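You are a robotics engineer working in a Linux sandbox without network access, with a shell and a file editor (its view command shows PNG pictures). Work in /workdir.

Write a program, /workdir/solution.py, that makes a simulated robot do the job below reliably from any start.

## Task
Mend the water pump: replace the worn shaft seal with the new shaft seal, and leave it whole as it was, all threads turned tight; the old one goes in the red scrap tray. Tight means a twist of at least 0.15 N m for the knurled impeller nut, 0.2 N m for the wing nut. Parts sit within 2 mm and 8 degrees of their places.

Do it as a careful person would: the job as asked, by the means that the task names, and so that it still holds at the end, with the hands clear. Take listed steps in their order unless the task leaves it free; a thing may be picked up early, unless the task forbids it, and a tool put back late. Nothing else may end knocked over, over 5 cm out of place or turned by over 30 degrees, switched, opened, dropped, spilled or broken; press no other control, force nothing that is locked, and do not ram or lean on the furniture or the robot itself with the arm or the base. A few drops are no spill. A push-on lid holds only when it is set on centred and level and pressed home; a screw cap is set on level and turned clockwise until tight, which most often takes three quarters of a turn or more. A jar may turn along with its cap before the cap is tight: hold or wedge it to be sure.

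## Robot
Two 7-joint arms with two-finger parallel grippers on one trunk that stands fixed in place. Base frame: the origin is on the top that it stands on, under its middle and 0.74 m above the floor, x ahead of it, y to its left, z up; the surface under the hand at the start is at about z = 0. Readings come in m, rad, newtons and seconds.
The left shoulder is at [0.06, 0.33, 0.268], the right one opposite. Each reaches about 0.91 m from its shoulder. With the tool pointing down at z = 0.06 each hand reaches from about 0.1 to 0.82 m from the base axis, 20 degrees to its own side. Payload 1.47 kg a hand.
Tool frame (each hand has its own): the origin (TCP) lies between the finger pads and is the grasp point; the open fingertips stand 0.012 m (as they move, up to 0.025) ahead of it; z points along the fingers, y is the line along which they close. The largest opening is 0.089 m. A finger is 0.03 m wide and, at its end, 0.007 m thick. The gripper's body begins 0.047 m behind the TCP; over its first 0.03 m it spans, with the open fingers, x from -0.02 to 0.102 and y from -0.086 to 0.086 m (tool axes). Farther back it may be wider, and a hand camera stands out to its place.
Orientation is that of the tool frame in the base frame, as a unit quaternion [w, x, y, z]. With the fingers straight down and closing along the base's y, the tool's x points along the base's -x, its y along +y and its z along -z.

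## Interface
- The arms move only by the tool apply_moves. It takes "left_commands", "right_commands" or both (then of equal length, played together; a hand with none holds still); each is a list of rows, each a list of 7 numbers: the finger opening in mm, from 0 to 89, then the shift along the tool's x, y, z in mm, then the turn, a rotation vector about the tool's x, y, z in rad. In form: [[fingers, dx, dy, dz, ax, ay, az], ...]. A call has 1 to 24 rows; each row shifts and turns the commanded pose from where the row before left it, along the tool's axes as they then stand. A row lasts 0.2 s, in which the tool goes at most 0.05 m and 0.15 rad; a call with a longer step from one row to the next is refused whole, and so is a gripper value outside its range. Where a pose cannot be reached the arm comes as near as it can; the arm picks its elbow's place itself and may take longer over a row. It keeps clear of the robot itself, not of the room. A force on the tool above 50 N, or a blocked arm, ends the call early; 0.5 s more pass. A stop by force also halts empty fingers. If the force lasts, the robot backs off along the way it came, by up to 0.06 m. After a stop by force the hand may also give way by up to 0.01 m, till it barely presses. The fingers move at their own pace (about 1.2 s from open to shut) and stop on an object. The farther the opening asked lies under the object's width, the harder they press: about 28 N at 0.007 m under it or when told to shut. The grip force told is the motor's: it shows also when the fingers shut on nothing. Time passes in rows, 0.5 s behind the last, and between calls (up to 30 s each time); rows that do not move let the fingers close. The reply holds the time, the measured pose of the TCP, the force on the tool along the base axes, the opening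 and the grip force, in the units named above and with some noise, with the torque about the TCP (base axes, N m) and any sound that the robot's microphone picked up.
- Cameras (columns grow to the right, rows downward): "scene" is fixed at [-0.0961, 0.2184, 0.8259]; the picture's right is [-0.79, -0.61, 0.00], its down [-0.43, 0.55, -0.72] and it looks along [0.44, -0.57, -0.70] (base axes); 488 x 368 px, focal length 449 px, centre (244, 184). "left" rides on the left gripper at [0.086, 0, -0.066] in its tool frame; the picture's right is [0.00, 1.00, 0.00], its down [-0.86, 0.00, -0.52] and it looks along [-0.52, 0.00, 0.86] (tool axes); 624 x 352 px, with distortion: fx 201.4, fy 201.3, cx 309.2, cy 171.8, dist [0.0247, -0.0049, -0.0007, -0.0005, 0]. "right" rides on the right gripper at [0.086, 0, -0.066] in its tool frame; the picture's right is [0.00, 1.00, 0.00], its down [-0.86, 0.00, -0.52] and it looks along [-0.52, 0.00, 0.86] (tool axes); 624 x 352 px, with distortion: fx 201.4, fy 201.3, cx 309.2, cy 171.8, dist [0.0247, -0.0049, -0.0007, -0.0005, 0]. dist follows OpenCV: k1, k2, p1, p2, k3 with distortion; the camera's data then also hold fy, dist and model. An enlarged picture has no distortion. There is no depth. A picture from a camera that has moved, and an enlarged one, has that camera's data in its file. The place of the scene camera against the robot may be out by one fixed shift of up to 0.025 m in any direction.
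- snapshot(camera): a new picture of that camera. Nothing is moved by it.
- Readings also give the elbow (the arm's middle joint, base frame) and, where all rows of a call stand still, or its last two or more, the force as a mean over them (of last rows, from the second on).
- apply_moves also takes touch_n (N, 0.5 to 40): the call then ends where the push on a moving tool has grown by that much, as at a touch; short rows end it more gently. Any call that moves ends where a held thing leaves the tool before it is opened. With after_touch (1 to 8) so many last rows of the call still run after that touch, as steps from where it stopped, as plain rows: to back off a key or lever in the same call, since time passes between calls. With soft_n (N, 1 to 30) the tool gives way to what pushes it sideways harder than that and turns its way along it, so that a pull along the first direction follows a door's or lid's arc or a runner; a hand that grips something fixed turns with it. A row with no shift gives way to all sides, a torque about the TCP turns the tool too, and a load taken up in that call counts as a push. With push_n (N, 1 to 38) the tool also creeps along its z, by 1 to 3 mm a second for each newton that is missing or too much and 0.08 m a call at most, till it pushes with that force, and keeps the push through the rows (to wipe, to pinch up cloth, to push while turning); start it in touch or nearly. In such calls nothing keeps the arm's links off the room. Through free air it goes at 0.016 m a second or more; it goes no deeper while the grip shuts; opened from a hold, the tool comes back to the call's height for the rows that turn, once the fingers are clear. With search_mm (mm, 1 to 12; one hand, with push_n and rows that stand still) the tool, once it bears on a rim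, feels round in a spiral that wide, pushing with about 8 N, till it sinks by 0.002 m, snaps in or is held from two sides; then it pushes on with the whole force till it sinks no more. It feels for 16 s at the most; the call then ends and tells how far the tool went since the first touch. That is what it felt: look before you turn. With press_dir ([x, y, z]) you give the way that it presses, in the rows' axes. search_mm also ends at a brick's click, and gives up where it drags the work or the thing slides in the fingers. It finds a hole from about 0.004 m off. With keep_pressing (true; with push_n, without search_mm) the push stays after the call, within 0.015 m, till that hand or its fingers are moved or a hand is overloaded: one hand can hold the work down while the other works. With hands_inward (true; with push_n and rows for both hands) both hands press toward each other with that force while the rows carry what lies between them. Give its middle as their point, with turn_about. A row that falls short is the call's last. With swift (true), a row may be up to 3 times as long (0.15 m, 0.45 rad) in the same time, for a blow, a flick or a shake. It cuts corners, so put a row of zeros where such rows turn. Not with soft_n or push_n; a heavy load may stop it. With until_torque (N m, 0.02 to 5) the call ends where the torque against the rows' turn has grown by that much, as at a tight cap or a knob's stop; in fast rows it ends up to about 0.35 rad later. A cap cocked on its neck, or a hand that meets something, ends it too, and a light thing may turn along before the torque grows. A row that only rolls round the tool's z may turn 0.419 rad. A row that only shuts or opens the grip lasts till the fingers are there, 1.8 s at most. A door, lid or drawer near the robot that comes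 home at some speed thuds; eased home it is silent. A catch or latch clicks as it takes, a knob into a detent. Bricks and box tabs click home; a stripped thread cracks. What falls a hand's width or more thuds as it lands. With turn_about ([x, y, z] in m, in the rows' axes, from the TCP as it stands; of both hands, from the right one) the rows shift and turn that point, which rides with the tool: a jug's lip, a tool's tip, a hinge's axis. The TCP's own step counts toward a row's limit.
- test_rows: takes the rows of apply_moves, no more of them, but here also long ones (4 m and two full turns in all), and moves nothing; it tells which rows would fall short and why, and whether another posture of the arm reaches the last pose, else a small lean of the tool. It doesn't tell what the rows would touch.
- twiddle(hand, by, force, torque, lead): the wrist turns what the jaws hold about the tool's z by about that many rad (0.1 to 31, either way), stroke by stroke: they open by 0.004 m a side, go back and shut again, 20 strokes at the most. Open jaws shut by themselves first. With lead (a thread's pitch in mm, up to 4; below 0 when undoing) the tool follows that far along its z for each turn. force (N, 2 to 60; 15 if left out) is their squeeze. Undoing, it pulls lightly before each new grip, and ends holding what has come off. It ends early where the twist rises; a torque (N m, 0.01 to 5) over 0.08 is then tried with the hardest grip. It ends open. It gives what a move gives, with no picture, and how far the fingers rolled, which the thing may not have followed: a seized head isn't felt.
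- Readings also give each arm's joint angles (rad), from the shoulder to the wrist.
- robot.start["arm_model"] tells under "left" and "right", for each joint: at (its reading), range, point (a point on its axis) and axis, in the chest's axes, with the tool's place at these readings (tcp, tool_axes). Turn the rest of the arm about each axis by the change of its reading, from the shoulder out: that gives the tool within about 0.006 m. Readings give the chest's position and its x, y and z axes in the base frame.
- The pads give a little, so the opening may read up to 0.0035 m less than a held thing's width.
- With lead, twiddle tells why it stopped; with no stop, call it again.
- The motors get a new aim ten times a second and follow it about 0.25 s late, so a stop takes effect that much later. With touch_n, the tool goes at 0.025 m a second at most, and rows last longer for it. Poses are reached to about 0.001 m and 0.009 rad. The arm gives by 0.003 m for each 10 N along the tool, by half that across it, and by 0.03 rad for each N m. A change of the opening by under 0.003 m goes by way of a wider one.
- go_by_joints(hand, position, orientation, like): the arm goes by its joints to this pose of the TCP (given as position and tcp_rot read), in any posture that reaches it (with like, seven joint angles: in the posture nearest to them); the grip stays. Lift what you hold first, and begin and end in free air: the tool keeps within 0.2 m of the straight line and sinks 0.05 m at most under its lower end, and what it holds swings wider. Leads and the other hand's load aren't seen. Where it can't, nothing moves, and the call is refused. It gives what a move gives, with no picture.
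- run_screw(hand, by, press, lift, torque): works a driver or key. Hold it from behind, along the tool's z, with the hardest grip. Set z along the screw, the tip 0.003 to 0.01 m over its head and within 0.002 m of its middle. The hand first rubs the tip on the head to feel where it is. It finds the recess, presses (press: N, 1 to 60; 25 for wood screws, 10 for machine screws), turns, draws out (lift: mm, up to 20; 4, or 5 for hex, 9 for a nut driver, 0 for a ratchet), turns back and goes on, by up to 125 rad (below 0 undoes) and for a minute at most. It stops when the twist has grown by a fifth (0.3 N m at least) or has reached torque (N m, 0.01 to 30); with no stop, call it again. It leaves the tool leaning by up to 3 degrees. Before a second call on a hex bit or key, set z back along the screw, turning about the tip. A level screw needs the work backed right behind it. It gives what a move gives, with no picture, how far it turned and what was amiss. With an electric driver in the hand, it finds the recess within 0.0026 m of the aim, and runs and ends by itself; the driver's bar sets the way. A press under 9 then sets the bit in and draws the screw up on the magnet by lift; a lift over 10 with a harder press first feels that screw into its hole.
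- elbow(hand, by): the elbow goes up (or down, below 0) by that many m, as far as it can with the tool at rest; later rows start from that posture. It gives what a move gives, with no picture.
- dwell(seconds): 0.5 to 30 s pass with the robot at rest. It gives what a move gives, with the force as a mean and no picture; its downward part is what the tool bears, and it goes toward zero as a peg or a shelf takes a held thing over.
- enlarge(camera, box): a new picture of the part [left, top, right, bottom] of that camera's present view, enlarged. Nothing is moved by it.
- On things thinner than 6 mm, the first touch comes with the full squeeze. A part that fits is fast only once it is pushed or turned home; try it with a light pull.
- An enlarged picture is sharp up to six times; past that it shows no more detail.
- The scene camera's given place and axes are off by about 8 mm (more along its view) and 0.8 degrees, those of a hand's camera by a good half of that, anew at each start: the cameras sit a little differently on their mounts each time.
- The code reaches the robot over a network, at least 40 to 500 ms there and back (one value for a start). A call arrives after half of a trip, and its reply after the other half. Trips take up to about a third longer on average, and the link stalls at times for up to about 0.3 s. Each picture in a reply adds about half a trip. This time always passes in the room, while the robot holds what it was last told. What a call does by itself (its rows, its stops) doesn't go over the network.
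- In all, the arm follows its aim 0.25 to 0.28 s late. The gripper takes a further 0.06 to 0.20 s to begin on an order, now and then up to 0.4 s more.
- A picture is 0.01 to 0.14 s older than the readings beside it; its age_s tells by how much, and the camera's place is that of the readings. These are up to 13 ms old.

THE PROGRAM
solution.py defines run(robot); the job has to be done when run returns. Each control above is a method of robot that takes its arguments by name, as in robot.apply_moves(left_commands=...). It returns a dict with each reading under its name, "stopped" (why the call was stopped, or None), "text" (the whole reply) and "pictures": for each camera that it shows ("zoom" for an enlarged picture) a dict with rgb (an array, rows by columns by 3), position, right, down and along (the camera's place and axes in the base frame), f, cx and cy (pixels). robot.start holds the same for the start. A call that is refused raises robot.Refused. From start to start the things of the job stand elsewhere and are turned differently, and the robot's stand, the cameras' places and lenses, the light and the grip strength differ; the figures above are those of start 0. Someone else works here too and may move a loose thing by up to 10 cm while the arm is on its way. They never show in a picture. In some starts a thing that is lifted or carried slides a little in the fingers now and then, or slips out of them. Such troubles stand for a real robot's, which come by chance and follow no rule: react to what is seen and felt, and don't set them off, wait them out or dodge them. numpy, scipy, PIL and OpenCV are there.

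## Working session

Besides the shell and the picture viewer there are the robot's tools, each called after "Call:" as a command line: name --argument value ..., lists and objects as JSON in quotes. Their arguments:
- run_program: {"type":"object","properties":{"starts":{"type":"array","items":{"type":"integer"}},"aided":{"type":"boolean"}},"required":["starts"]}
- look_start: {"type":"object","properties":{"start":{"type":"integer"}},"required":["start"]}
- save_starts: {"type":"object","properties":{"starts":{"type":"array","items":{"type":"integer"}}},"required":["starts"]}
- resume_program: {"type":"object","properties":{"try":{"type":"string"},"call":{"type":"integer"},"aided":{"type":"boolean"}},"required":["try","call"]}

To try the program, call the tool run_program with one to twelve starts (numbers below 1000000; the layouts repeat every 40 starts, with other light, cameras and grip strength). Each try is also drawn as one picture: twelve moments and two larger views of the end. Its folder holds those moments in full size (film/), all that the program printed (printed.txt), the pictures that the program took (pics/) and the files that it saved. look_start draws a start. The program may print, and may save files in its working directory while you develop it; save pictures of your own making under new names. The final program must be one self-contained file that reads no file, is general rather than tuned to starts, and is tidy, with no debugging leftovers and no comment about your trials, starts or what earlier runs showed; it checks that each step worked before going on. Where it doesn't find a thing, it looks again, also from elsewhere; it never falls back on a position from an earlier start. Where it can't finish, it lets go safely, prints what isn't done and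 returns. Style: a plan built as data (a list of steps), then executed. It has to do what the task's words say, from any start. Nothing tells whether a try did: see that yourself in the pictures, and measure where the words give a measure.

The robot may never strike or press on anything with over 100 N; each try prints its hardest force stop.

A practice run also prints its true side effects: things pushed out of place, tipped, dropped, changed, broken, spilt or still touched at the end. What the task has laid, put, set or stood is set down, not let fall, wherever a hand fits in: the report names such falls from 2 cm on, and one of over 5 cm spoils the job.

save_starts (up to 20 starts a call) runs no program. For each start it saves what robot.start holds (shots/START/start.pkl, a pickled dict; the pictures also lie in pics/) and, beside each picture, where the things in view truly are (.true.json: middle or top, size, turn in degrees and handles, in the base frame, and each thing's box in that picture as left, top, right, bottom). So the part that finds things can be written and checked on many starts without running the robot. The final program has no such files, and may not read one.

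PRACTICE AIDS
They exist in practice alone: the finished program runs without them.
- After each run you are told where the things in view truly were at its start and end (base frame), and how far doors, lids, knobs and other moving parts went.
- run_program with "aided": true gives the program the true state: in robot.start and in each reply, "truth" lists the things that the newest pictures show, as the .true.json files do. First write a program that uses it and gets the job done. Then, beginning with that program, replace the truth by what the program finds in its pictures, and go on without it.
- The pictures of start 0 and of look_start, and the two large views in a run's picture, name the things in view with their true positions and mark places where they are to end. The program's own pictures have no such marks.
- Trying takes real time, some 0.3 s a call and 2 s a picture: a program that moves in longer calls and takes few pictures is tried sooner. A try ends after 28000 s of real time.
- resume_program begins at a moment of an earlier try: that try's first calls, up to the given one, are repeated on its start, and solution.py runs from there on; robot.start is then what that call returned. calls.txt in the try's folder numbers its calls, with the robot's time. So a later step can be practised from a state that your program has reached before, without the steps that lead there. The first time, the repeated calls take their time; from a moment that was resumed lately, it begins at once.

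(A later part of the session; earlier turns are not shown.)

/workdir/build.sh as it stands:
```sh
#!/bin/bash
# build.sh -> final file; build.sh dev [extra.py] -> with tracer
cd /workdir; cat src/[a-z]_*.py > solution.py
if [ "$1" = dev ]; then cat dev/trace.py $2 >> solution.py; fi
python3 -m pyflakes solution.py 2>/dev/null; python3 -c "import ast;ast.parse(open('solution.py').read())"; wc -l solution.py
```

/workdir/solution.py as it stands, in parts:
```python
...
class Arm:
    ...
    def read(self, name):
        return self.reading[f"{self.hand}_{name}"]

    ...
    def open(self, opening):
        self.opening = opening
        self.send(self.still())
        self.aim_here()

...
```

```bash
cd /workdir; sed -n 1,330p src/f_job.py
```

```text
# ---------------------------------------------------------------- the job

WIDE_HEIGHT, HOVER = 0.33, 0.045
LEAST_GAP = 1.5                 # of fingers that hold something
TWISTS = np.arange(-2.25, 2.3, 0.25)
TILTS = np.radians([0, 7, 13, 18, 24, 30, -12, -25, -35, -44])
STEEP_TILTS = np.radians([-60, -52, -44, -35, -25, -12, 0, 12, 20, 26, 32])
PAD_SPOTS = ((0.0, 0.005), (0.005, 0.003), (0.010, 0.002))      # toward the lower corner of a pad, and back from its tip
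CORNER_SPOTS = [(along, 0.002) for along in (0.0, 0.007, -0.007, 0.013, -0.013, -0.017)]


class Job:
    """The skills that the plan is made of. Each goes on from the state that the parts are in."""

    def __init__(self, robot):
        self.arm, self.spare_arm = Arm(robot, "right"), Arm(robot, "left")
        self.bench = Bench([self.arm.shoulder, self.spare_arm.shoulder])
        self.home = Stance(self.arm.shoulder + [0.24, 0.18, WIDE_HEIGHT + 0.02], 0.0)
        self.hold = None
        self.chosen, self.shunned = [], []      # the last stance that was picked, and those that have led to trouble
        self.tried = []                         # where a fallen part was sought in vain

    def follow(self, name, skills):
        """Use the skill that a part's state calls for, until it is in a state that calls for none."""
        part = self.bench.parts[name]
        for _ in range(12):
            if part.state not in skills:
                return
            self.straighten()
            skills[part.state](self, part)
        raise Trouble(f"the {name} does not get to its place")

    # -------- getting about

    def tool_points(self):
        return self.hold.points(round(self.arm.gap)) if self.hold else hand_points(self.arm.opening)

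    def route(self, goal):
        """The stances to go through: straight there if that is clear, else up, across and down; across without a steep tilt."""
        start = self.arm.stance
        steep = [end for end in (start, goal) if abs(end.tilt) > 0.45 and not start.resembles(goal)]
        corners = [start, *[Stance(end.place, end.yaw, np.clip(end.tilt, -0.25, 0.25)) for end in steep], goal]
        way = [start] + [step for a, b in zip(corners, corners[1:]) for step in self.arm.way(a, b, 0.02)]
        lacking = self.bench.lacking(way, self.tool_points(), 0.02)
        if lacking.max() > 0:
            height = max(stance.place[2] + max(lack, 0.0) for stance, lack in zip(way, lacking))
            corners = [start, *[corner.level(height) for corner in corners], goal]
        return [corner for corner in corners if not (corner.equals(start) or corner.equals(goal))] + [goal]

    def can_travel(self, goal, *onward):
        corners = [self.arm.stance, *self.route(goal), *onward]
        ways = [self.arm.way(a, b) for a, b in zip(corners, corners[1:])]
        return self.arm.reaches([step for way in ways for step in way[::-(len(way) // 4 + 1)][::-1]])

    def travel(self, goal):
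        *corners, goal = self.route(goal)
        for corner in corners:
            self.arm.go(corner, rest=0)
            self.check_hold()
        self.arm.go(goal, step=0.035)
        self.check_hold()

    def straighten(self):
        """Take the empty hand home and the arm into its first posture, if steep tilts have swung the elbow aside."""
        if not self.hold and abs(self.arm.read("joint angles")[2]) > 1.7:
            self.travel(self.home.higher(0.05))
            self.arm.unfold(self.home.higher(0.05))

    def best_stance(self, options, points, without=None, least_room=0.003):
        """Of (stance, cost) options the one that is in reach and leaves most room for its cost, or None.

        Stances like those that have led to trouble cost more.
        """
        options = [(stance, cost + sum(stance.resembles(other) for other in self.shunned))
                   for stance, cost in options if self.arm.spans(stance)]
        ranked = []
        for first in range(0, len(options), 100):
            stances, costs = zip(*options[first:first + 100])
            room = self.bench.room(stances, points, without)
            ranked += [(cost - 250 * free, stance) for stance, cost, free in zip(stances, costs, room) if free >= least_room]
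        for _, stance in sorted(ranked, key=lambda option: option[0])[:30]:
            if self.can_travel(stance.higher(HOVER), stance):
                self.chosen = [stance]
                return stance
        return None

    def overlook(self, point, height, ahead=0.0, twist=0.0):
        """Stand over a point, or so that it lies some way toward the camera; as near to that as the arm gets."""
        arm = self.arm
        places = [(at(point, height) - ahead * heading(arm.facing(point, turn)), turn)
                  for turn in sorted(TWISTS, key=lambda turn: abs(turn - twist))]
        stances = [stance for stance in (Stance(place, arm.facing(place, turn)) for place, turn in places) if arm.spans(stance)][:5]
        radius = np.clip(apart(point, arm.shoulder), NEAREST + 0.03, FARTHEST - 0.05)
        for azimuth in (arm.facing(point), 0.8 * arm.facing(point)):
            stances.append(Stance(at(arm.shoulder + radius * heading(azimuth), height), azimuth - twist))
        for stance in stances:
            stance = stance.higher(max(self.bench.lacking([stance], self.tool_points(), 0.015)[0], 0.0))
            if self.can_travel(stance):
                return self.travel(stance)
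        raise Trouble("the hand does not get where it has to look")

    # -------- finding things

    def make_room(self):
        """Take the left arm out of the way and bring the right one over the table."""
        spare = self.spare_arm
        aside = spare.shoulder + [0.26, 0.15, 0.42]
        if apart(spare.tcp, aside) > 0.02:
            spare.send(spare.rows([Stance(place, spare.stance.yaw) for place in (at(spare.tcp, aside[2]), aside)]))
        self.arm.unfold(self.home)

    def wide_views(self, place, shifts):
        """Views of the whole table from high up, from several sides of a place."""
        for shift in shifts:
            point = at(place[:2] + shift, 0.0)
            self.overlook(point, WIDE_HEIGHT, twist=self.arm.facing(point))
            yield self.arm.snapshot()

    def surroundings(self, place):
        """A place, and then those round it that the hand can stand over."""
        yield at(place, 0.0)
        for angle in np.arange(6) * PI / 3:
            middle = np.maximum(at(place, 0.0) + 0.2 * heading(angle), [self.arm.shoulder[0] + 0.06, -np.inf, 0.0])
            if self.bench.workable(middle) and self.bench.others[self.bench.grid.index(middle)] < 0.2:
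                yield middle

    def near_views(self, middle, z):
        """Enlarged views of what lies round a place, from three sides."""
        for twist in (0.0, 1.5, -1.5):
            self.overlook(middle, 0.27, 0.02, twist)
            yield self.arm.zoom(at(middle, z), 0.13)

    def find_pump(self):
        """Find the closed pump, and measure on it how the camera sits on the hand."""
        middle = at(self.arm.tcp, 0.0)
        self.arm.send(self.arm.still())
        views = chain([self.arm.snapshot()], self.wide_views(middle, ((0.04, 0.2), (-0.08, 0.1), (0.04, -0.2))))
        for view, turn in zip(views, (0.0, 0.45, -0.45, 0.2)):
            for place in likely_places(view, pump_rims(True), middle, 0.35, blue=True, count=1):
                if self.measure_pump(place, turn):
                    return
        raise Trouble("the pump is not to be seen")

    def measure_pump(self, axis, turn):
        arm, views = self.arm, []
        arm.opening = 60
        for height, twist in ((0.26, -1.8), (0.18, -1.8), (0.18, 0.0), (0.18, 1.8), (0.26, 1.8)):
            self.overlook(axis, height, twist=twist + turn)
            views.append(arm.zoom(at(axis, 0.12), 0.02 + 0.22 * height))
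            if len(views) == 1:
                axis, match = best_place(views[0], pump_rims(True), axis, 0.03, 0.0012)
                if match < 0.25:
                    return False
        sightings = [(view, pump_rims(True), (0.0, 0.0)) for view in views]
        axis, _ = fit_mount(sightings, arm.mount, axis, 0.0, (0.0012, 0.0005))
        hub = raised(HUB_RIMS, HUB_SEAT)
        yaw, _ = best_yaw(views, on_studs(outline_of(hub)), axis, 0.0, blur=0.0008)
        for side in (1, -1):
            stud = placed(np.array([0, side * STUD_SPAN, STUD_TOP]), axis, yaw)
            self.overlook(stud, 0.18, twist=0.6 * side)
            views.append(arm.zoom(stud, 0.03))
            sightings += [(view, hub, (0.0, side * STUD_SPAN)) for view in (views[-1], views[0], views[4])]
        axis, yaw = fit_mount(sightings, arm.mount, axis, yaw, (0.0003,))
        axis, yaw, matches = refine_mount(views, arm.mount, axis, yaw)
        if min(matches[:5]) < 0.3:
            arm.mount.error = np.zeros(6)
            return False
        self.bench.pump, self.bench.pump_yaw = axis, outlet_side(views[:5], axis, yaw)
        return True

    def survey(self):
        """Find the tray and the new seal, and see where the table is free."""
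        bench, seal, views = self.bench, self.bench.parts["new seal"], []
        for view in self.wide_views(bench.pump, ((0.12, -0.2), (0.08, -0.02), (-0.04, 0.15), (0.12, 0.22))):
            views.append(view)
            if bench.tray is None:
                bench.tray, bench.tray_yaw = see_tray(view, bench.pump, 0.45) or (None, 0.0)
            if seal.state == "lost":
                self.pick_out(seal, view, bench.pump, 0.4)
        if bench.tray is None:
            self.find_tray(bench.pump)
        bench.chart(views)
        if seal.state == "lost":
            seal.place = bench.pump
            self.search(seal)

    def spot(self, part, near, reach):
        """Look closely for a part that stands upright near a foot point, and note where it stands."""
        found = see_part(self.arm.zoom(near + [0, 0, part.height / 2], min(part.radius, 0.045) + reach + 0.006), part, near, reach)
        if found:
            part.place, part.yaw = found
        return bool(found)

    def pick_out(self, part, view, middle, reach):
        """Look closer at the places where a part seems to stand on the table, until one of them shows it."""
        for place in likely_places(view, part.rims, middle, reach, blue=part.hue[1] > 0.3):
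            if not self.bench.hidden(place, view.camera()[0], part) and self.spot(part, place, 0.006):
                part.state = "table"
                return True
        return False

    def pick_out_on_pump(self, part):
        """See whether a part has dropped over its shaft or studs."""
        for part.rise in (THREAD, 0.0) if part.stroke else (0.0,):
            seat = self.bench.seat(part)
            if apart(self.arm.tcp, seat) < 0.13 and self.spot(part, seat, 0.004) and apart(part.place, seat) < 0.0012:
                part.state = "loose"
                return True
        return False

    def look_closer(self, part, point):
        """The match, middle and rotation of the part's best pose near a point, from close views of three sides."""
        views = []
        for twist in (0.0, 1.6, -1.6):
            self.overlook(point, point[2] + 0.15 + part.radius, twist=twist)
            views.append(self.arm.zoom(point, part.radius + 0.02))
        views = [view for view in views if not self.bench.hidden(point, view.camera()[0], part)] or views
        match, middle, turn = fit_pose(views, part, point, self.bench)
        return match * 0.8 ** sum(apart(middle, tried) < 0.01 for tried in self.tried), middle, turn

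    def search(self, part):
        """Find a part that is not where it was, however it lies."""
        poses, part.tumbled = [], True
        for middle in self.surroundings(part.place):
            views = []
            for view in self.near_views(middle, 0.05):
                views.append(view)
                if self.pick_out_on_pump(part) or self.pick_out(part, view, middle, 0.13):
                    return
            for point in see_lying(views, part, middle, 0.14, self.bench)[:2]:
                poses.append(self.look_closer(part, point))
                if poses[-1][0] > GOOD_MATCH:
                    return self.bench.note(part, *poses[-1][1:])
        match, *pose = max(poses, key=lambda pose: pose[0], default=[0.0])
        if match < 0.75 * GOOD_MATCH:
            raise Trouble(f"the {part.name} is not to be seen")
        self.bench.note(part, *pose)

    def pump_stands(self):
        """See from where the hand is that the pump stands where it stood."""
        bench = self.bench
        axis = see_pump(self.arm.zoom(at(bench.pump, 0.11), 0.06), bench.closed, bench.pump, 0.008)
        return axis is not None and apart(axis, bench.pump) < 0.002

    def find_pump_again(self):
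        """Measure the pump's place anew from two sides. Tells whether it was seen."""
        bench = self.bench
        for view in self.near_views(bench.pump, 0.1):
            for place in likely_places(view, pump_rims(bench.closed), bench.pump, 0.13, count=1):
                views, axes = [], []
                for twist in (-1.2, 1.2):
                    self.overlook(place, 0.2, 0.05 if self.hold else 0.0, twist)
                    views.append(self.arm.zoom(at(place, 0.11), 0.075))
                    axes.append(see_pump(views[-1], bench.closed, place, 0.012))
                if all(axis is not None for axis in axes) and apart(*axes) < 0.002:
                    bench.pump = np.mean(axes, 0)
                    bench.pump_yaw = see_pump_yaw(views, bench.closed, bench.pump)
                    return True
        return False

    def find_tray(self, near):
        for middle in self.surroundings(near):
            self.overlook(middle, WIDE_HEIGHT, 0.02)
            found = see_tray(self.arm.snapshot(), middle, 0.25)
            if found:
                self.bench.tray, self.bench.tray_yaw = found
                return
        raise Trouble("the red tray is not to be seen")

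    def go_to_tray(self):
        """Go over the tray, wherever it stands now, and measure it from there."""
        bench = self.bench
        for _ in range(3):
            self.overlook(bench.tray, 0.2, 0.03)
            before, found = bench.tray, see_tray(self.arm.zoom(at(bench.tray, 0.02), 0.1), bench.tray, 0.15)
            if found:
                bench.tray, bench.tray_yaw = found
            else:
                self.find_tray(before)
            if apart(bench.tray, before) < 0.015:
                return
        raise Trouble("the red tray does not stay where it is seen")

    # -------- taking hold and letting go

    @property
    def holding(self):
        return self.hold is not None and self.arm.gap > LEAST_GAP

    def check_hold(self):
        if self.hold and not self.holding:
            raise Trouble(f"the {self.hold.part.name} has left the fingers")

    def close_on(self, part, stance, square=True):
        """Come down over a part and shut the fingers on it."""
        arm = self.arm
        arm.go(stance.higher(0.02), step=0.03)
        arm.settle(stance.higher(0.02))
        if arm.go(stance, step=0.005, rest=0, touch_n=6) and arm.tcp[2] > stance.place[2] + 0.002:
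            raise Trouble(f"the fingers met something over the {part.name}")
        self.shut(part, stance, square)
        foot = arm.tool.inv().apply(part.place - arm.tcp) * [1, 0, 1]
        self.hold = Hold(part, foot, part.yaw - stance.yaw, stance.tilt, square and stance.tilt == 0 and abs(foot[0]) < 0.003)

    def shut(self, part, stance, square=True):
        """Shut the fingers and check that they have the part: by its width, if it stands square."""
        self.arm.settle(stance, opening=0)
        if self.arm.gap < max(LEAST_GAP, 0.15 * part.width) or (square and abs(self.arm.gap - part.width) > 0.1 * part.width + 1.5):
            raise Trouble(f"the fingers did not get the {part.name}")

    def lift(self, part, by):
        """Raise the gripped part straight up, without forcing it."""
        part.state = "hand"
        if self.arm.go(self.arm.stance.higher(by), step=0.005, touch_n=14):
            raise Trouble(f"the {part.name} sticks")
        self.check_hold()

    def let_go(self, state, foot):
        """Open the fingers and rise clear of the part that they held."""
        part = self.hold.part
        part.state, part.place, part.yaw = state, foot, self.arm.stance.yaw + self.hold.turn
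        part.axis = self.arm.tool.apply(self.hold.axes.apply(UPRIGHT))
        self.hold = None
        self.arm.open(part.opening)
        self.arm.go(self.arm.stance.higher(HOVER), step=0.02)

    def upright_grips(self, part, shares=(0.0,)):
        """The ways to take an upright part, each with its cost; shares tell how much of the usual depth they may give up."""
```

```bash
cd /workdir; sed -n 331,660p src/f_job.py; cat src/g_plan.py
```

```text
        ahead, tips = self.arm.facing(part.place), fingertips(part.width)
        yaws = [nearest(part.yaw, ahead, PI) + turn for turn in (0, PI, -PI)] if part.flat else ahead - TWISTS
        usual = part.height + tips - part.grip
        for tilt, along, share in product(TILTS, (0.0, -0.005, 0.005, -0.009, 0.009), shares):
            depth = usual * (1 - share) - 0.015 * abs(np.sin(tilt)) + along * np.sin(tilt)
            cost = 2.5 * abs(tilt) + 3.0 * (tilt != 0 or along != 0) + 12000 * along ** 2 + 2.5 * (1 - depth / usual)
            for yaw in yaws if depth > 0.0028 else ():
                stance = Stance(part.place, yaw, tilt)
                stance.place = part.place + [0, 0, part.height - depth] - stance.tool.apply([along, 0, tips])
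                yield stance, cost + 0.3 * abs(ahead - yaw)

    def righting_grips(self, part, spots):
        """The ways to take a part that lies anyhow; they cost less the better tilting the hand then stands it up."""
        waist = part.place + part.axis * (part.height - 0.002 if part.axis is UPRIGHT else part.waist)
        ahead, way = self.arm.facing(waist), np.arctan2(part.axis[1], part.axis[0])
        small = part.radius < 0.02 or part.axis is UPRIGHT
        for turn in np.arange(-24, 25, 1 if small else 12) * PI / 12:
            yaw = nearest(way, ahead, PI) + turn
            lean, sideways = part.lean(yaw), np.arcsin(abs(part.axis @ heading(yaw + PI / 2)))
            for tilt, (along, deep) in product(STEEP_TILTS, spots) if small else [(lean, spots[0])]:
                stance = Stance(waist, yaw, tilt)
                stance.place = waist - stance.tool.apply([np.copysign(1, tilt) * along, 0, fingertips(part.width) - deep])
                left = abs(tilt - lean - np.clip(tilt - lean, STEEP_TILTS[0], STEEP_TILTS[-1]))
                upset = min(left + 2 * sideways, max(np.arccos(part.axis[2]), 1.6))
                yield stance, 6 * upset + abs(tilt) + 150 * abs(along) + 2 * abs(np.sin(2 * turn)) * (part.axis is not UPRIGHT)

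    def best_grip(self, part):
        """The best stance to take a part in, or None."""
        points = hand_points(part.opening)
        if part.axis is not UPRIGHT:
            return self.best_stance(self.righting_grips(part, PAD_SPOTS), points)
        return (self.best_stance(self.upright_grips(part), points, part)
                or self.best_stance(self.upright_grips(part, (0.25, 0.45, 0.65)), points, part))

    def pick_up(self, part):
        """Take a part that stands on the table, if it is still there when the hand gets there."""
        self.arm.opening = part.opening
        part.axis = UPRIGHT
        stance = self.best_grip(part)
        if stance is None:
            part.state = "fallen"
            return
        self.travel(stance.higher(HOVER))
        place, yaw = part.place, part.yaw
        if not self.spot(part, place, 0.008):
            rim = placed(ring(*part.rims[0], count=4)[:, 0], place)
            part.state = "fallen" if any(self.bench.hidden(point, self.arm.camera, part) for point in rim) else "lost"
        elif part.chamfer and part.tumbled and not shows_chamfer(self.arm.zoom(part.place + UPRIGHT * part.height, 0.025), part):
            part.state, part.place, part.axis = "fallen", part.place + UPRIGHT * part.height, -UPRIGHT
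        elif apart(place, part.place) < 0.003 and abs(part.yaw - yaw) < 0.15:
            turn = part.yaw - yaw if part.flat else 0.0
            self.close_on(part, Stance(stance.place + part.place - place, stance.yaw + turn, stance.tilt))
            self.lift(part, HOVER)

    def pick_up_fallen(self, part):
        """Take a part as it was seen to lie."""
        part.state, self.arm.opening = "lost", part.opening
        self.tried.append(part.place + part.axis * part.height / 2)
        stance = self.best_grip(part)
        if stance is None:
            self.arm.opening -= 5
            stance = self.best_stance(self.righting_grips(part, CORNER_SPOTS), hand_points(self.arm.opening), least_room=MARGINS[0])
        if stance is None:
            raise Trouble(f"there is no room to take the {part.name}")
        self.travel(stance.higher(HOVER))
        self.close_on(part, stance, square=False)
        self.hold.tilt -= part.lean(stance.yaw)
        self.lift(part, HOVER)
        self.tried.clear()

    def set_down(self, stance, state):
        """Bring the held part down until it stands, let it go, and see that it is there."""
        arm, hold = self.arm, self.hold
        self.travel(stance.higher(0.02))
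        arm.settle(stance.higher(0.02))
        if not arm.go(stance.higher(0.008), step=0.005, rest=0, touch_n=3):
            arm.go(stance.higher(-0.012), step=0.002, rest=0, touch_n=2.5)
        self.check_hold()
        self.let_go(state, at(arm.tcp + arm.tool.apply(hold.foot), TRAY_FLOOR if state == "tray" else 0.0))
        if not self.spot(hold.part, hold.part.place, 0.012):
            hold.part.state = "lost"

    def park(self, part):
        """Stand the held part on a free place, as upright as the hand can turn it, and if possible with room for the next grip."""
        arm, bench, hold = self.arm, self.bench, self.hold
        tilts = {np.clip(hold.tilt, STEEP_TILTS[k], STEEP_TILTS[-1 - k]) for k in range(3)}
        topples = min(abs(tilt - hold.tilt) for tilt in tilts) > 0.5
        next_tilt = STEEP_TILTS[0 if hold.tilt > 0 else -1] if topples else 0.0
        places = sorted(islice(bench.free_places(part), 24 if topples else 10),
                        key=lambda place: sum(apart(place, stance.place) < 0.02 for stance in self.shunned) > 1)
        for choosy, place in product((True, False), places):
            grips = [Stance(at(place, part.grip), arm.facing(place, twist), next_tilt) for twist in TWISTS]
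            yaws = [grip.yaw for grip, room in zip(grips, bench.room(grips, hand_points(part.opening)))
                    if not choosy or (room > 0.01 and arm.spans(grip))]
            options = [(hold.standing(place, yaw, tilt), 0.4 * abs(arm.facing(place) - yaw) + 8 * abs(tilt - hold.tilt))
                       for yaw, tilt in product(yaws, tilts)]
            stance = self.best_stance(options, hold.points(part.opening))
            if stance:
                return self.set_down(stance, "table")
        raise Trouble(f"there is no free place for the {part.name}")

    def lay_in_tray(self, part):
        arm, bench, hold = self.arm, self.bench, self.hold
        if not hold.square:
            return self.park(part)
        self.go_to_tray()
        spots = [(placed(np.array([x, y, TRAY_FLOOR]), bench.tray, bench.tray_yaw), np.hypot(x, y))
                 for x, y in product((0.0, 0.014, -0.014), (0.0, 0.012, -0.012, 0.02, -0.02))]
        yaws = nearest(bench.tray_yaw, arm.facing(bench.tray), PI / 2) + np.arange(-2, 3) * PI / 4
        options = [(hold.standing(spot + [0, 0, rise], yaw, tilt), 30 * off + 0.3 * abs(arm.facing(spot) - yaw) + 300 * rise + 8 * tilt)
                   for (spot, off), yaw, rise, tilt in product(spots, yaws, (0.0, 0.008), TILTS[:4])]
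        stance = self.best_stance(options, hold.points(part.opening))
        if stance is None:
            raise Trouble("there is no room for the hand in the tray")
        self.set_down(stance, "tray")

    # -------- on the pump

    def see_on_pump(self, part, twist, within):
        """See from just over it that a part is where it should be on the pump, which may have moved; if not, it is lost."""
        for again in (False, True):
            if again:
                self.find_pump_again()
            seat, turn = self.bench.seat(part), twist - again * np.copysign(0.8, twist)
            self.travel(Stance(at(seat, max(seat[2] + part.grip + 0.032, 0.16)), self.arm.facing(seat, turn)))
            found = self.spot(part, seat, 0.005) and apart(part.place, seat) < within
            part.place = seat
            if found:
                return True
        part.state = "lost"
        return False

    def grip_on_pump(self, part, twist):
        """Shut the fingers on a part that sits on the pump, with the wrist at or near a twist. Tells whether it was there."""
        arm = self.arm
        arm.opening = part.opening
        if not self.see_on_pump(part, twist, 0.0025):
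            return False
        if part.flat:
            twist = nearest(arm.facing(part.place) - part.yaw, np.sign(twist) * (MOST_TWIST - PI / 2), PI)
        self.close_on(part, Stance(part.place + [0, 0, part.grip], arm.facing(part.place, twist)))
        return True

    def square_twist(self):
        """The least twist at which the fingers close along the line of the studs."""
        return nearest(self.arm.facing(self.bench.pump) - self.bench.pump_yaw, 0.0, PI)

    def regrip(self, nut, turn):
        """Open the fingers, turn the wrist back, and take the nut again."""
        arm, hold, self.hold = self.arm, self.hold, None
        arm.opening = nut.opening
        arm.send(arm.still() + (arm.rolling(turn) if turn else []))
        self.shut(nut, Stance(self.bench.seat(nut) + [0, 0, nut.grip], arm.stance.yaw))
        self.hold = Hold(nut, UPRIGHT * nut.grip, hold.turn)

    def turn(self, nut, angle, step=MOST_ROLL, **options):
        """Turn the gripped nut, counter-clockwise for a positive angle, and keep count."""
        before = self.arm.stance.yaw
        stopped = self.arm.send(self.arm.rolling(angle, step), **options)
        nut.rise = np.clip(nut.rise + (self.arm.stance.yaw - before) / (2 * PI) * PITCH, 0.0, THREAD)
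        self.check_hold()
        return stopped

    def lifted(self, nut):
        """How far the gripped nut is above where its thread would keep it."""
        return self.arm.tcp[2] - self.hold.foot[2] - self.bench.seat(nut)[2]

    def comes_off(self, nut):
        """Pull lightly at the gripped nut, and tell whether it comes along."""
        self.arm.send(self.arm.still(7), push_n=4, press_dir=UP)
        self.check_hold()
        return self.lifted(nut) > 0.005

    def unscrew(self, nut):
        """Turn a nut until it comes off: gently at the end of its thread, and back a little where it jams."""
        arm = self.arm
        for _ in range(int(4 * THREAD / PITCH * 2 * PI / nut.stroke)):
            free = (THREAD - nut.rise) / PITCH * 2 * PI
            if (free < 1.5 or self.lifted(nut) > 0.002) and self.comes_off(nut):
                return
            if arm.twist + nut.stroke / 2 < 0.3:
                self.regrip(nut, -nut.stroke)
            left, guard = arm.twist + nut.stroke / 2, dict(until_torque=0.16) if nut.rise > 0.3 * PITCH else {}
            angle, step = (min(left, free), MOST_ROLL) if free > 0.5 else (min(left, 1.0), 0.08)
            if self.turn(nut, angle, step, push_n=3, press_dir=UP, **guard):
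                self.turn(nut, -0.4, 0.1)
        raise Trouble(f"the {nut.name} does not come off")

    def lift_off(self, part):
        """Take a part off the pump."""
        if self.grip_on_pump(part, part.stroke / 2 or self.square_twist()):
            if part.stroke:
                self.unscrew(part)
            self.lift(part, max(part.guide + 0.012 + part.grip - self.arm.stance.place[2], 0.002))

    def seated(self):
        """The stance in which the held part sits on the pump."""
        arm, hold, seat = self.arm, self.hold, self.bench.seat(self.hold.part)
        if hold.part.stroke:
            return hold.stance(seat, arm.facing(seat, -hold.part.stroke / 2))
        yaw = nearest(self.bench.pump_yaw - hold.turn, arm.facing(seat))
        return hold.stance(seat, yaw if abs(arm.facing(seat) - yaw) < 2.2 else nearest(yaw, arm.facing(seat), PI))

    def bring_over(self, part):
        """Bring the held part over its shaft or studs. Tells whether it sits in the fingers fit to go on."""
        arm, bench = self.arm, self.bench
        self.overlook(bench.pump, 0.2, 0.05, arm.facing(bench.pump) - self.seated().yaw)
        if not (self.pump_stands() or self.find_pump_again()):
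            raise Trouble("the pump is not to be seen")
        self.travel(self.seated().higher(part.guide + 0.017 - bench.seat(part)[2]))
        if not part.flat:
            middle = arm.tcp + arm.tool.apply(self.hold.foot) + UPRIGHT * part.height / 2
            self.hold = self.hold.as_seen(arm.zoom(middle, part.radius + 0.008))
        return self.hold.square

    def insert(self, part):
        """Lower the held part over its shaft or studs, feeling for them if need be."""
        arm, bench = self.arm, self.bench
        part.rise = THREAD if part.stroke else 0.0
        if not (self.hold.square and self.bring_over(part)):
            return self.park(part)
        seated = self.seated()
        over, home = seated.higher(part.guide + 0.005 - bench.seat(part)[2]), seated.place[2]
        arm.settle(over.higher(0.012))
        if not arm.go(over, step=0.005, rest=0, touch_n=3):
            arm.settle(over)
            arm.go(seated.higher(-0.004), step=0.004, rest=0, touch_n=3)
        for _ in range(1 if part.stroke else 3):
            if not part.stroke and arm.tcp[2] > home + 0.0012:
                arm.go(arm.stance.level(home - 0.004), step=0.003, rest=0, touch_n=8)
            self.check_hold()
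            if arm.tcp[2] > home + 0.0015:
                arm.send(arm.still(8), push_n=5 if part.stroke else 10, search_mm=4)
        self.check_hold()
        if arm.tcp[2] > home + (0.007 if part.stroke else 0.002):
            raise Trouble(f"the {part.name} does not go on")
        self.hold.foot = arm.tool.inv().apply(bench.seat(part) - arm.tcp)
        part.state = "loose"

    def check_thread(self, nut):
        if self.comes_off(nut):
            nut.state, nut.tumbled = "hand", True
            raise Trouble(f"the {nut.name} has not caught its thread")

    def start_thread(self, nut):
        """Give a nut its first turn about its own axis, and feel that the thread has taken."""
        arm, seat, start = self.arm, self.bench.seat(nut), self.arm.stance.yaw
        angle = min(PI, nut.stroke / 2 - arm.twist)
        yaws = np.linspace(start, start - angle, MOST_ROWS + 1)[1:]
        arm.send(arm.rows([self.hold.stance(seat, yaw).level(arm.aim[0][2]) for yaw in yaws]), push_n=4)
        self.check_thread(nut)
        nut.rise -= angle / (2 * PI) * PITCH
        self.regrip(nut, PI)

    def screw_down(self, nut):
        """Run a nut down its thread and tighten it."""
        arm = self.arm
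        if nut.rise > THREAD - 0.3 * PITCH:
            self.start_thread(nut)
        for _ in range(int(3 * THREAD / PITCH * 2 * PI / nut.stroke)):
            if nut.stroke / 2 - arm.twist < 0.3:
                self.regrip(nut, nut.stroke)
            left, free = nut.stroke / 2 - arm.twist, (nut.rise / PITCH - 0.15) * 2 * PI
            if free > 0.3:
                stopped = self.turn(nut, -min(left, free), push_n=3, until_torque=0.14)
            else:
                stopped = self.turn(nut, -min(left, 2.5), 0.11, push_n=3, until_torque=0.12)
            if stopped and self.tighten(nut):
                return
            if nut.rise == 0:
                self.check_thread(nut)
        raise Trouble(f"the {nut.name} does not get tight")

    def tighten(self, nut):
        """Turn a nut slowly from a fresh grip, and tell whether it was felt to take its twist."""
        for torque in nut.torques:
            self.regrip(nut, (PI if nut.flat else 2.0) if self.arm.twist > 0.9 else 0.0)
            if self.turn(nut, -0.9, 0.04, until_torque=torque):
                return True
        return False

    def secure(self, part):
        """Screw down or press home a part that is over its shaft or studs, let it go, and see that it sits."""
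        if not self.hold:
            if part.rise and not part.stroke:
                return self.lift_off(part)
            if not self.grip_on_pump(part, -part.stroke / 2 or self.square_twist()):
                return
        if part.stroke:
            self.screw_down(part)
        else:
            self.arm.send(self.arm.still(6), push_n=14)
        part.rise = 0.0
        self.let_go("loose", self.bench.seat(part))
        if not self.see_on_pump(part, self.arm.twist, 0.0015):
            return
        if part is self.bench.parts["cover"] and abs(np.sin(part.yaw - self.bench.pump_yaw)) > 0.07:
            return self.lift_off(part)
        part.state = "pump"

    # -------- the end, and trouble

    def stand_back(self):
        self.overlook(self.bench.pump + [0.0, -0.1, 0.0], WIDE_HEIGHT)

    def recover(self):
        """After trouble: leave the hand empty and in free air, and note what became of its part."""
        arm, hold = self.arm, self.hold
        self.shunned, self.chosen = self.shunned + self.chosen, []
        arm.aim_here()
        arm.send(arm.still())
        if hold and hold.part.state == "hand":
            if self.holding and not arm.go(arm.stance.higher(0.03), step=0.005, touch_n=9) and self.holding:
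                return self.park(hold.part)
            hold.part.state, hold.part.place, hold.part.yaw = "lost", at(arm.tcp, 0.0), arm.stance.yaw + hold.turn
        self.hold = None
        arm.open(hold.part.opening if hold else max(arm.opening, min(round(arm.gap) + 10, 89), 30))
        if arm.tcp[2] < 0.25:
            arm.go(arm.stance.higher(HOVER), step=0.02)


# ---------------------------------------------------------------- the plan

# What to do with a part in each state. A step is done when its part is in a state that is not named.
FETCH = {"lost": Job.search, "fallen": Job.pick_up_fallen}
TAKE_OFF = {**FETCH, "pump": Job.lift_off, "loose": Job.lift_off, "hand": Job.park}
SCRAP = {**TAKE_OFF, "table": Job.pick_up, "hand": Job.lay_in_tray}
FIT = {**FETCH, "table": Job.pick_up, "hand": Job.insert, "loose": Job.secure}

PLAN = [
    ("make room for the right arm", Job.make_room),
    ("find the pump", Job.find_pump),
    ("find the tray and the new seal", Job.survey),
    ("take off the first wing nut", Job.follow, "first wing nut", TAKE_OFF),
    ("take off the second wing nut", Job.follow, "second wing nut", TAKE_OFF),
    ("take off the cover", Job.follow, "cover", TAKE_OFF),
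    ("take off the knurled nut", Job.follow, "knurled nut", TAKE_OFF),
    ("take off the impeller", Job.follow, "impeller", TAKE_OFF),
    ("put the worn seal in the red tray", Job.follow, "worn seal", SCRAP),
    ("fit the new seal", Job.follow, "new seal", FIT),
    ("fit the impeller", Job.follow, "impeller", FIT),
    ("screw the knurled nut on tight", Job.follow, "knurled nut", FIT),
    ("fit the cover", Job.follow, "cover", FIT),
    ("screw the first wing nut on tight", Job.follow, "first wing nut", FIT),
    ("screw the second wing nut on tight", Job.follow, "second wing nut", FIT),
    ("take the hand clear", Job.stand_back),
]
ATTEMPTS = 6


def carry_out(job, troubles, skill, *arguments):
    """Do one step, with a new attempt after each trouble. Tells whether it is done."""
    for attempt in range(ATTEMPTS):
        try:
            if attempt:
                job.recover()
            skill(job, *arguments)
            return True
        except troubles as trouble:
            print(f"Trouble: {trouble}.")
    return False


def run(robot):
    job, troubles = Job(robot), (Trouble, robot.Refused)
    for number, (_, *step) in enumerate(PLAN):
        if not carry_out(job, troubles, *step):
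            carry_out(job, troubles, Job.recover)
            print("Not done: " + "; ".join(words for words, *_ in PLAN[number:]) + ".")
            return
    print("The new seal is in, the pump is closed and tight, and the worn seal lies in the red tray.")
```

```bash
cd /workdir; cat dev/t42.py; cat /tmp/small0.txt 2>/dev/null | head -50; cat dev/drops3.py; cat dev/short.sh
```

```text
exec(open('/workdir/dev/off.py').read())
CASES=pickle.load(open('/workdir/dev/cases.pkl','rb'))
def getv(run,k):
    d=pickle.load(open(f'/workdir/runs/{run}/v{k:03d}.pkl','rb')); M=Mount.__new__(Mount); M.place=d['place']; M.axes=Rotation.from_quat(d['axes']); M.error=d['error']; return View(d['pic'],d['tcp'],M)
def setup(c):
    b=Bench([np.array([.06,-.33,0]),np.array([.06,.33,0])]); b.pump,b.pump_yaw,b.tray,b.tray_yaw=c['pump'],c['pyaw'],c['tray'],c['tyaw']
    for p in b.parts.values():
        if p.name==c['name'] or (not c['closed'] and p.name not in ('impeller','knurled nut') ) or (not c['closed'] and c['name']!='cover' and (c['name']!='knurled nut')): p.state='lost'
    return b,b.parts[c['name']],[getv(c['run'],k) for k in c['ks']]
def test(c):
    b,p,V=setup(c); t=time.time(); got=[]
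    global fit_pose
    fp=fit_pose
    def rec(*a): r=fp(*a); got.append(r); return r
    fit_pose=rec
    try: see_lying(V,p,at(c['mid'],0.),.14,possible(b,p))
    finally: fit_pose=fp
    got.sort(key=lambda r:-r[0]); good=[k for k,r in enumerate(got) if np.linalg.norm(r[1]-c['c'])<max(.008,p.radius/5)]
    bad=[r[0] for r in got if np.linalg.norm(r[1]-c['c'])>p.radius+.005]
    s='%s %s %s tilt %d: '%(c['run'].replace('_start','/'),c['name'][:11],np.round((c['c']-c['pump'])*1e3).astype(int).tolist(),c['tilt'])
    if good: r=got[good[0]]; s+='rank %d m %.2f err %.1f tilt %.0f'%(good[0],r[0],1e3*np.linalg.norm(r[1]-c['c']),np.degrees(np.arccos(r[2].as_matrix()[2,2])))
    else: s+='MISS (nearest %.0f)'%min([1e3*np.linalg.norm(r[1]-c['c']) for r in got]+[999])
    return s+' false %.2f %.0fs'%(max(bad+[0]),time.time()-t)
def possible(b,p): return b if 'bench' in see_lying.__code__.co_varnames else (lambda x:b.may_rest(p,x))
if __name__=='__main__':
    from multiprocessing import Pool
    sel=[c for c in CASES if (c['name']=='cover')==(sys.argv[1]=='cover')]
    with Pool(2) as P:
        for s in P.imap(test,sel): print(s,flush=True)
026/18 second wing [28, 145, 10] tilt 0: rank 1 m 0.58 err 1.0 tilt 1 false 0.64 28s
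026/18 second wing [-150, 66, 6] tilt 115: rank 0 m 0.58 err 1.5 tilt 115 false 0.30 28s
026/18 second wing [-89, 115, 6] tilt 115: rank 1 m 0.57 err 1.5 tilt 113 false 0.58 24s
026/18 second wing [-67, 96, 6] tilt 115: rank 0 m 0.60 err 1.5 tilt 111 false 0.59 24s
026/18 second wing [-88, 94, 6] tilt 115: rank 0 m 0.60 err 0.6 tilt 110 false 0.59 21s
026/20 knurled nut [50, 88, 11] tilt 90: rank 0 m 0.72 err 1.1 tilt 91 false 0.40 13s
027/15 second wing [71, 156, 10] tilt 0: rank 0 m 0.49 err 0.4 tilt 1 false 0.38 21s
027/15 second wing [71, 156, 10] tilt 0: rank 1 m 0.40 err 0.6 tilt 13 false 0.62 23s
027/17 second wing [28, -110, 6] tilt 115: rank 0 m 0.40 err 1.7 tilt 112 false 0.28 23s
027/17 second wing [28, -110, 6] tilt 115: rank 0 m 0.59 err 1.6 tilt 113 false 0.30 25s
027/17 second wing [31, -111, 7] tilt 90: rank 0 m 0.64 err 1.6 tilt 89 false 0.43 22s
027/17 second wing [88, 253, 6] tilt 115: rank 0 m 0.58 err 1.6 tilt 111 false 0.42 25s
027/17 worn seal [11, -21, 89] tilt 90: rank 0 m 0.58 err 0.2 tilt 91 false 0.21 14s
027/17 worn seal [11, -21, 89] tilt 90: rank 0 m 0.67 err 0.5 tilt 89 false 0.22 14s
027/17 worn seal [12, -15, 89] tilt 90: rank 0 m 0.66 err 1.4 tilt 91 false 0.20 14s
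027/22 first wing  [29, 79, 6] tilt 115: rank 0 m 0.32 err 1.4 tilt 109 false 0.29 23s
027/22 first wing  [29, 79, 6] tilt 115: MISS (nearest 12) false 0.28 22s
027/27 knurled nut [56, 86, 11] tilt 90: rank 0 m 0.56 err 0.6 tilt 90 false 0.42 14s
027/27 knurled nut [117, 91, 11] tilt 90: rank 0 m 0.64 err 2.1 tilt 83 false 0.46 14s
027/27 knurled nut [68, 152, 11] tilt 90: rank 0 m 0.62 err 1.7 tilt 81 false 0.41 13s
027/27 knurled nut [66, 159, 11] tilt 90: rank 0 m 0.62 err 3.4 tilt 82 false 0.43 13s
027/27 knurled nut [66, 157, 11] tilt 90: rank 0 m 0.59 err 2.9 tilt 82 false 0.39 14s
027/27 knurled nut [-29, 133, 11] tilt 90: rank 0 m 0.60 err 1.6 tilt 90 false 0.43 14s
027/27 impeller [19, 32, 110] tilt 0: rank 0 m 0.68 err 0.9 tilt 2 false 0.21 20s
027/27 impeller [19, 32, 110] tilt 0: rank 0 m 0.66 err 0.9 tilt 175 false 0.23 17s
027/30 worn seal [35, -59, 18] tilt 0: MISS (nearest 19) false 0.18 20s
027/39 second wing [61, -139, 6] tilt 115: rank 0 m 0.54 err 1.0 tilt 115 false 0.39 28s
027/39 second wing [61, -139, 6] tilt 115: rank 0 m 0.30 err 0.7 tilt 112 false 0.24 25s
027/4 worn seal [18, -95, 14] tilt 124: rank 0 m 0.74 err 0.4 tilt 122 false 0.21 13s

def dev_run(robot):
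    rng=np.random.default_rng(int(abs(robot.start['right_position'][0]*1e4+robot.start['right_position'][2]*1e6))+SALT)
    names=list(_NAMES); keys=[(n,ph) for n in names for ph in ('off','on') if (n,ph) not in (('new seal','off'),('worn seal','on'))]
    w=np.array([WEIGHT.get(n,1.0) for n,_ in keys]); todo={keys[k] for k in rng.choice(len(keys),COUNT,replace=False,p=w/w.sum())}
    _say('TODO',todo); phase=['off']; tr=Job.travel; fo=Job.follow
    def travel(self,goal):
        h,arm=self.hold,self.arm
        if h and h.square and h.part.state=='hand' and (h.part.name,phase[0]) in todo:
            corners=[arm.stance,*self.route(goal)]
            way=[s for a,b in zip(corners,corners[1:]) for s in arm.way(a,b,0.025)]
            near=[k for k,s in enumerate(way) if apart(s.place,self.bench.pump)<0.085]
            if near:
                k=int(rng.choice(near)); todo.remove((h.part.name,phase[0]))
                rows=arm.rows(way[:k+1]); more=arm.rows(way[k+1:k+3],(way[k].place,way[k].tool))+arm.still(2)
                if len(rows)>12: arm.send(rows[:-8]); rows=rows[-8:]
                _say('INJECT',h.part.name,phase[0],_f(way[k].place-self.bench.pump))
                arm.send(rows+[[h.part.width+12,*r[1:]] for r in more]); arm.opening=h.part.width+12
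                arm.go(arm.stance.higher(.04)); arm.opening=0; arm.send(arm.still()); self.check_hold()
        return tr(self,goal)
    Job.travel=travel
    def follow(self,name,skills):
        phase[0]='on' if skills is FIT else 'off'; return fo(self,name,skills)
    PLAN[:]=[(w_,follow if f is fo else f,*a) for w_,f,*a in PLAN]
    _run(robot)
SALT,COUNT,WEIGHT=0,4,{'cover':1.6,'impeller':1.4,'first wing nut':.6,'second wing nut':.6,'new seal':1.5,'worn seal':1.5}
short () 
{ 
    sed -E 's/stopped in row ([0-9]+) : the force on the tool changed by as much as was asked/TOUCH\1/; s/the right tool went since the first touch://; s/ J3 [-0-9.]+ J7 [-0-9.]+//; s/^ *([0-9]+)\.[0-9] +/\1 /' | cut -c1-${1:-190}
}
```

```bash
cd /workdir; ./build.sh; OMP_NUM_THREADS=1 timeout 570 python3 dev/t42.py small > /tmp/small1.txt 2>&1; cat /tmp/small1.txt
```

```text
1741 solution.py
026/18 second wing [28, 145, 10] tilt 0: rank 1 m 0.57 err 0.9 tilt 3 false 0.63 27s
026/18 second wing [-150, 66, 6] tilt 115: rank 0 m 0.57 err 0.5 tilt 115 false 0.26 25s
026/18 second wing [-89, 115, 6] tilt 115: rank 1 m 0.55 err 2.5 tilt 110 false 0.56 24s
026/18 second wing [-67, 96, 6] tilt 115: rank 0 m 0.59 err 0.9 tilt 110 false 0.58 25s
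026/18 second wing [-88, 94, 6] tilt 115: rank 0 m 0.60 err 1.5 tilt 110 false 0.59 27s
026/20 knurled nut [50, 88, 11] tilt 90: rank 0 m 0.72 err 1.2 tilt 89 false 0.39 20s
027/15 second wing [71, 156, 10] tilt 0: rank 0 m 0.48 err 1.2 tilt 3 false 0.38 26s
027/15 second wing [71, 156, 10] tilt 0: rank 1 m 0.37 err 2.8 tilt 24 false 0.61 29s
027/17 second wing [28, -110, 6] tilt 115: rank 0 m 0.40 err 1.8 tilt 113 false 0.28 25s
027/17 second wing [28, -110, 6] tilt 115: rank 0 m 0.59 err 1.1 tilt 114 false 0.32 23s
027/17 second wing [31, -111, 7] tilt 90: rank 0 m 0.63 err 2.3 tilt 84 false 0.39 25s
027/17 second wing [88, 253, 6] tilt 115: rank 0 m 0.57 err 2.6 tilt 113 false 0.40 25s
027/17 worn seal [11, -21, 89] tilt 90: rank 0 m 0.58 err 0.5 tilt 90 false 0.18 14s
027/17 worn seal [11, -21, 89] tilt 90: rank 0 m 0.68 err 0.5 tilt 92 false 0.26 15s
027/17 worn seal [12, -15, 89] tilt 90: rank 0 m 0.66 err 0.8 tilt 92 false 0.19 17s
027/22 first wing  [29, 79, 6] tilt 115: rank 0 m 0.29 err 1.2 tilt 112 false 0.26 29s
027/22 first wing  [29, 79, 6] tilt 115: rank 1 m 0.19 err 5.8 tilt 75 false 0.28 33s
027/27 knurled nut [56, 86, 11] tilt 90: rank 0 m 0.57 err 1.6 tilt 90 false 0.39 20s
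027/27 knurled nut [117, 91, 11] tilt 90: rank 0 m 0.64 err 1.8 tilt 96 false 0.45 18s
027/27 knurled nut [68, 152, 11] tilt 90: rank 0 m 0.61 err 2.6 tilt 100 false 0.40 15s
027/27 knurled nut [66, 159, 11] tilt 90: rank 0 m 0.61 err 2.4 tilt 99 false 0.39 21s
027/27 knurled nut [66, 157, 11] tilt 90: rank 0 m 0.58 err 3.2 tilt 81 false 0.38 16s
027/27 knurled nut [-29, 133, 11] tilt 90: rank 0 m 0.59 err 1.9 tilt 91 false 0.30 17s
027/27 impeller [19, 32, 110] tilt 0: rank 0 m 0.68 err 1.5 tilt 1 false 0.13 26s
027/27 impeller [19, 32, 110] tilt 0: rank 0 m 0.68 err 1.6 tilt 2 false 0.14 21s
027/30 worn seal [35, -59, 18] tilt 0: MISS (nearest 12) false 0.18 14s
027/39 second wing [61, -139, 6] tilt 115: rank 0 m 0.54 err 2.4 tilt 117 false 0.39 23s
027/39 second wing [61, -139, 6] tilt 115: rank 0 m 0.29 err 1.7 tilt 116 false 0.24 23s
027/4 worn seal [18, -95, 14] tilt 124: rank 0 m 0.74 err 0.5 tilt 121 false 0.19 14s
```

```bash
cd /workdir; awk 'length>128{print FILENAME": "FNR": "length}' src/*.py; python3 - <<'E'
import ast,re,collections
s=open('solution.py').read(); t=ast.parse(s)
defs=[]
for n in ast.walk(t):
    if isinstance(n,(ast.FunctionDef,ast.ClassDef)): defs.append(n.name)
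for n in t.body:
    if isinstance(n,ast.Assign):
        for x in ast.walk(n.targets[0]):
            if isinstance(x,ast.Name): defs.append(x.id)
for d in defs:
    if len(re.findall(r'\b'+d+r'\b',s))<2: print('unused',d)
E
python3 -m pyflakes solution.py; grep -n "print(" solution.py; grep -niE "start [0-9]|trial|earlier|run [0-9]|debug" solution.py; cat dev/trace.py | head -70
```

```text
src/c_things.py: 155: 144
src/c_things.py: 238: 148
src/c_things.py: 269: 134
src/d_arm.py: 29: 130
src/d_arm.py: 94: 130
src/e_bench.py: 15: 132
src/e_bench.py: 187: 133
src/e_bench.py: 211: 131
src/f_job.py: 94: 132
src/f_job.py: 191: 131
src/f_job.py: 310: 132
src/f_job.py: 378: 129
src/f_job.py: 392: 132
src/f_job.py: 414: 131
src/f_job.py: 440: 136
1730:            print(f"Trouble: {trouble}.")
1739:            print("Not done: " + "; ".join(words for words, *_ in PLAN[number:]) + ".")
1741:    print("The new seal is in, the pump is closed and tight, and the worn seal lies in the red tray.")


# ======== dev tracer (never in the final file)
import time as _time, pickle as _pickle, traceback as _tb, functools as _ft
_LOG=open('log.txt','w',buffering=1); _D=[0]; _T=[0.0]; _TRUTH=[None]; _N=[0]; _JOB=[None]; _VIEWS=[]
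def _say(*a): print('%6.1f'%_T[0],' '*_D[0],*a,file=_LOG)
def _f(x):
    if isinstance(x,Part): return x.name
    if isinstance(x,Stance): return 'S(%s y%.0f t%.0f)'%(_f(x.place),np.degrees(x.yaw),np.degrees(x.tilt))
    if isinstance(x,np.ndarray): return str(np.round(x*1000,1).tolist()) if x.size<=6 else 'arr'
    if isinstance(x,(float,np.floating)): return '%.3f'%x
    if isinstance(x,(tuple,list)): return '('+','.join(_f(y) for y in x[:7])+')'
    if isinstance(x,(str,int,bool,np.bool_)) or x is None: return str(x)
    return type(x).__name__
_NAMES={'first wing nut':'wing nut','second wing nut':'wing nut','cover':'pump cover','knurled nut':'knurled','impeller':'brass impeller','worn seal':'worn','new seal':'new shaft'}
def _true(part,near):
    c=[t for t in _TRUTH[0] or [] if _NAMES[part.name] in t['name'] and 'foot_top_z' in t]
    if not c: return ''
    t=min(c,key=lambda t:apart(t['centre'],near))
    return 'TRUE %s foot %.0f yaw %s tilt %s'%(_f(np.array(t['centre'])),t['foot_top_z'][0]*1000,t['yaw'],t.get('tilt'))
def _wrap(cls,name,quiet=False):
    fn=getattr(cls,name)
    @_ft.wraps(fn)
    def w(self,*a,**k):
        if not quiet: _say('>',name,*map(_f,a))
        _D[0]+=1
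        try: r=fn(self,*a,**k)
        except Trouble as e:
            if not getattr(e,'said',0): _say('!! TROUBLE',e); e.said=1
            raise
        finally: _D[0]-=1
        if name=='spot': _say('< spot',a[0].name,'near',_f(a[1]),r,_f(a[0].place),'yaw %.1f'%np.degrees(a[0].yaw),_true(a[0],a[1]),_TINT[0],'pic',len(_VIEWS)-1); _TINT[0]=''
        elif name=='search': _say('< search',a[0].state,_f(a[0].place),'axis',_f(a[0].axis),'rise',_f(a[0].rise))
        elif name=='measure_pump': _say('< measure',r,_f(self.bench.pump),'%.2f'%np.degrees(self.bench.pump_yaw),_f(self.arm.mount.error))
        elif name=='survey': _say('< tray',_f(self.bench.tray),'%.0f'%np.degrees(self.bench.tray_yaw)); cv2.imwrite('map.png',np.stack([self.bench.bare*80.,np.sqrt(np.minimum(self.bench.heights(self.bench.grid.points(),0.),.3)/.3)*255,0*self.bench.others],-1)[::-1,::-1].astype(np.uint8))
        elif name=='look_closer': _say('< closer %.2f'%r[0],_f(r[1]),'tilt %.0f'%np.degrees(np.arccos(r[2].as_matrix()[2,2])),_true(a[0],r[1]),'pic',len(_VIEWS)-1)
        elif name=='close_on': _say('< hold',_f(self.hold.foot),'gap %.1f'%self.arm.gap)
        elif name=='turn': _say('< turn',_f(a[1]),r,'turns %.2f'%(a[0].rise*1000))
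        elif r is not None: _say('<',name,_f(r))
        return r
    setattr(cls,name,w)
for _n,_v in list(vars(Job).items()):
    if callable(_v) and not _n.startswith('_') and _n not in ('tool_points','route','check_hold','wide_views','near_views','grip_options','shut','seated','upright_grips','righting_grips','surroundings','can_travel','square_twist','straighten','best_grip','check_thread','lifted'):
        _wrap(Job,_n,_n in('look_closer','spot','turn','best_stance','regrip','overlook'))
for _d in (FETCH,TAKE_OFF,SCRAP,FIT):
    for _k in _d: _d[_k]=getattr(Job,_d[_k].__name__)
PLAN[:]=[(w,getattr(Job,f.__name__),*a) for w,f,*a in PLAN]
_cf=colour_fits
def colour_fits(view,part,foot):
    radius,z=max(part.rims); _TINT[0]='tint %.2f match %s'%(np.median(blueness(view.sample(view.project(ring(.8*radius,z)[:,0]+foot)))),np.round([outline_match(view,placed(ring(*r),foot)) for r in part.rims],2))
    return _cf(view,part,foot)
_TINT=['']
_as=Hold.as_seen
def _as2(self,view):
    r=_as(self,view); o=outline_of(self.part.rims)
    c=[t for t in _TRUTH[0] or [] if _NAMES[self.part.name] in t['name'] and 'foot_top_z' in t]; tr=''
    if c:
        t=c[0]; m=view.tool.as_matrix(); tr='TRUE %s tilt %s turn %.1f'%(_f(view.tool.inv().apply(np.array(t['centre'])-view.tcp)+[0,0,self.part.height/2]),t.get('tilt'),(t['yaw']-np.degrees(np.arctan2(m[0,1],-m[1,1])))%180-90)
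    _say('   as_seen',self.part.name,_f(self.foot),'%.1f'%np.degrees(self.turn),'->','same' if r is self else '%s turn %.1f tilt %.1f m %.2f'%(_f(r.foot),np.degrees(r.turn),np.degrees(r.tilt),0),tr,'pic',len(_VIEWS)-1)
    return r
Hold.as_seen=_as2
_sl=see_lying
def see_lying(views,part,*a):
    r=_sl(views,part,*a)
    _say('   lying',_f(r[:3]),_true(part,r[0] if r else part.place),'pic',len(_VIEWS)-1)
    return r
_vinit=View.__init__
def _vi(self,picture,tcp,mount):
    _vinit(self,picture,tcp,mount)
    if picture is _LASTPIC[0]:
python3.13: No module named pyflakes
```

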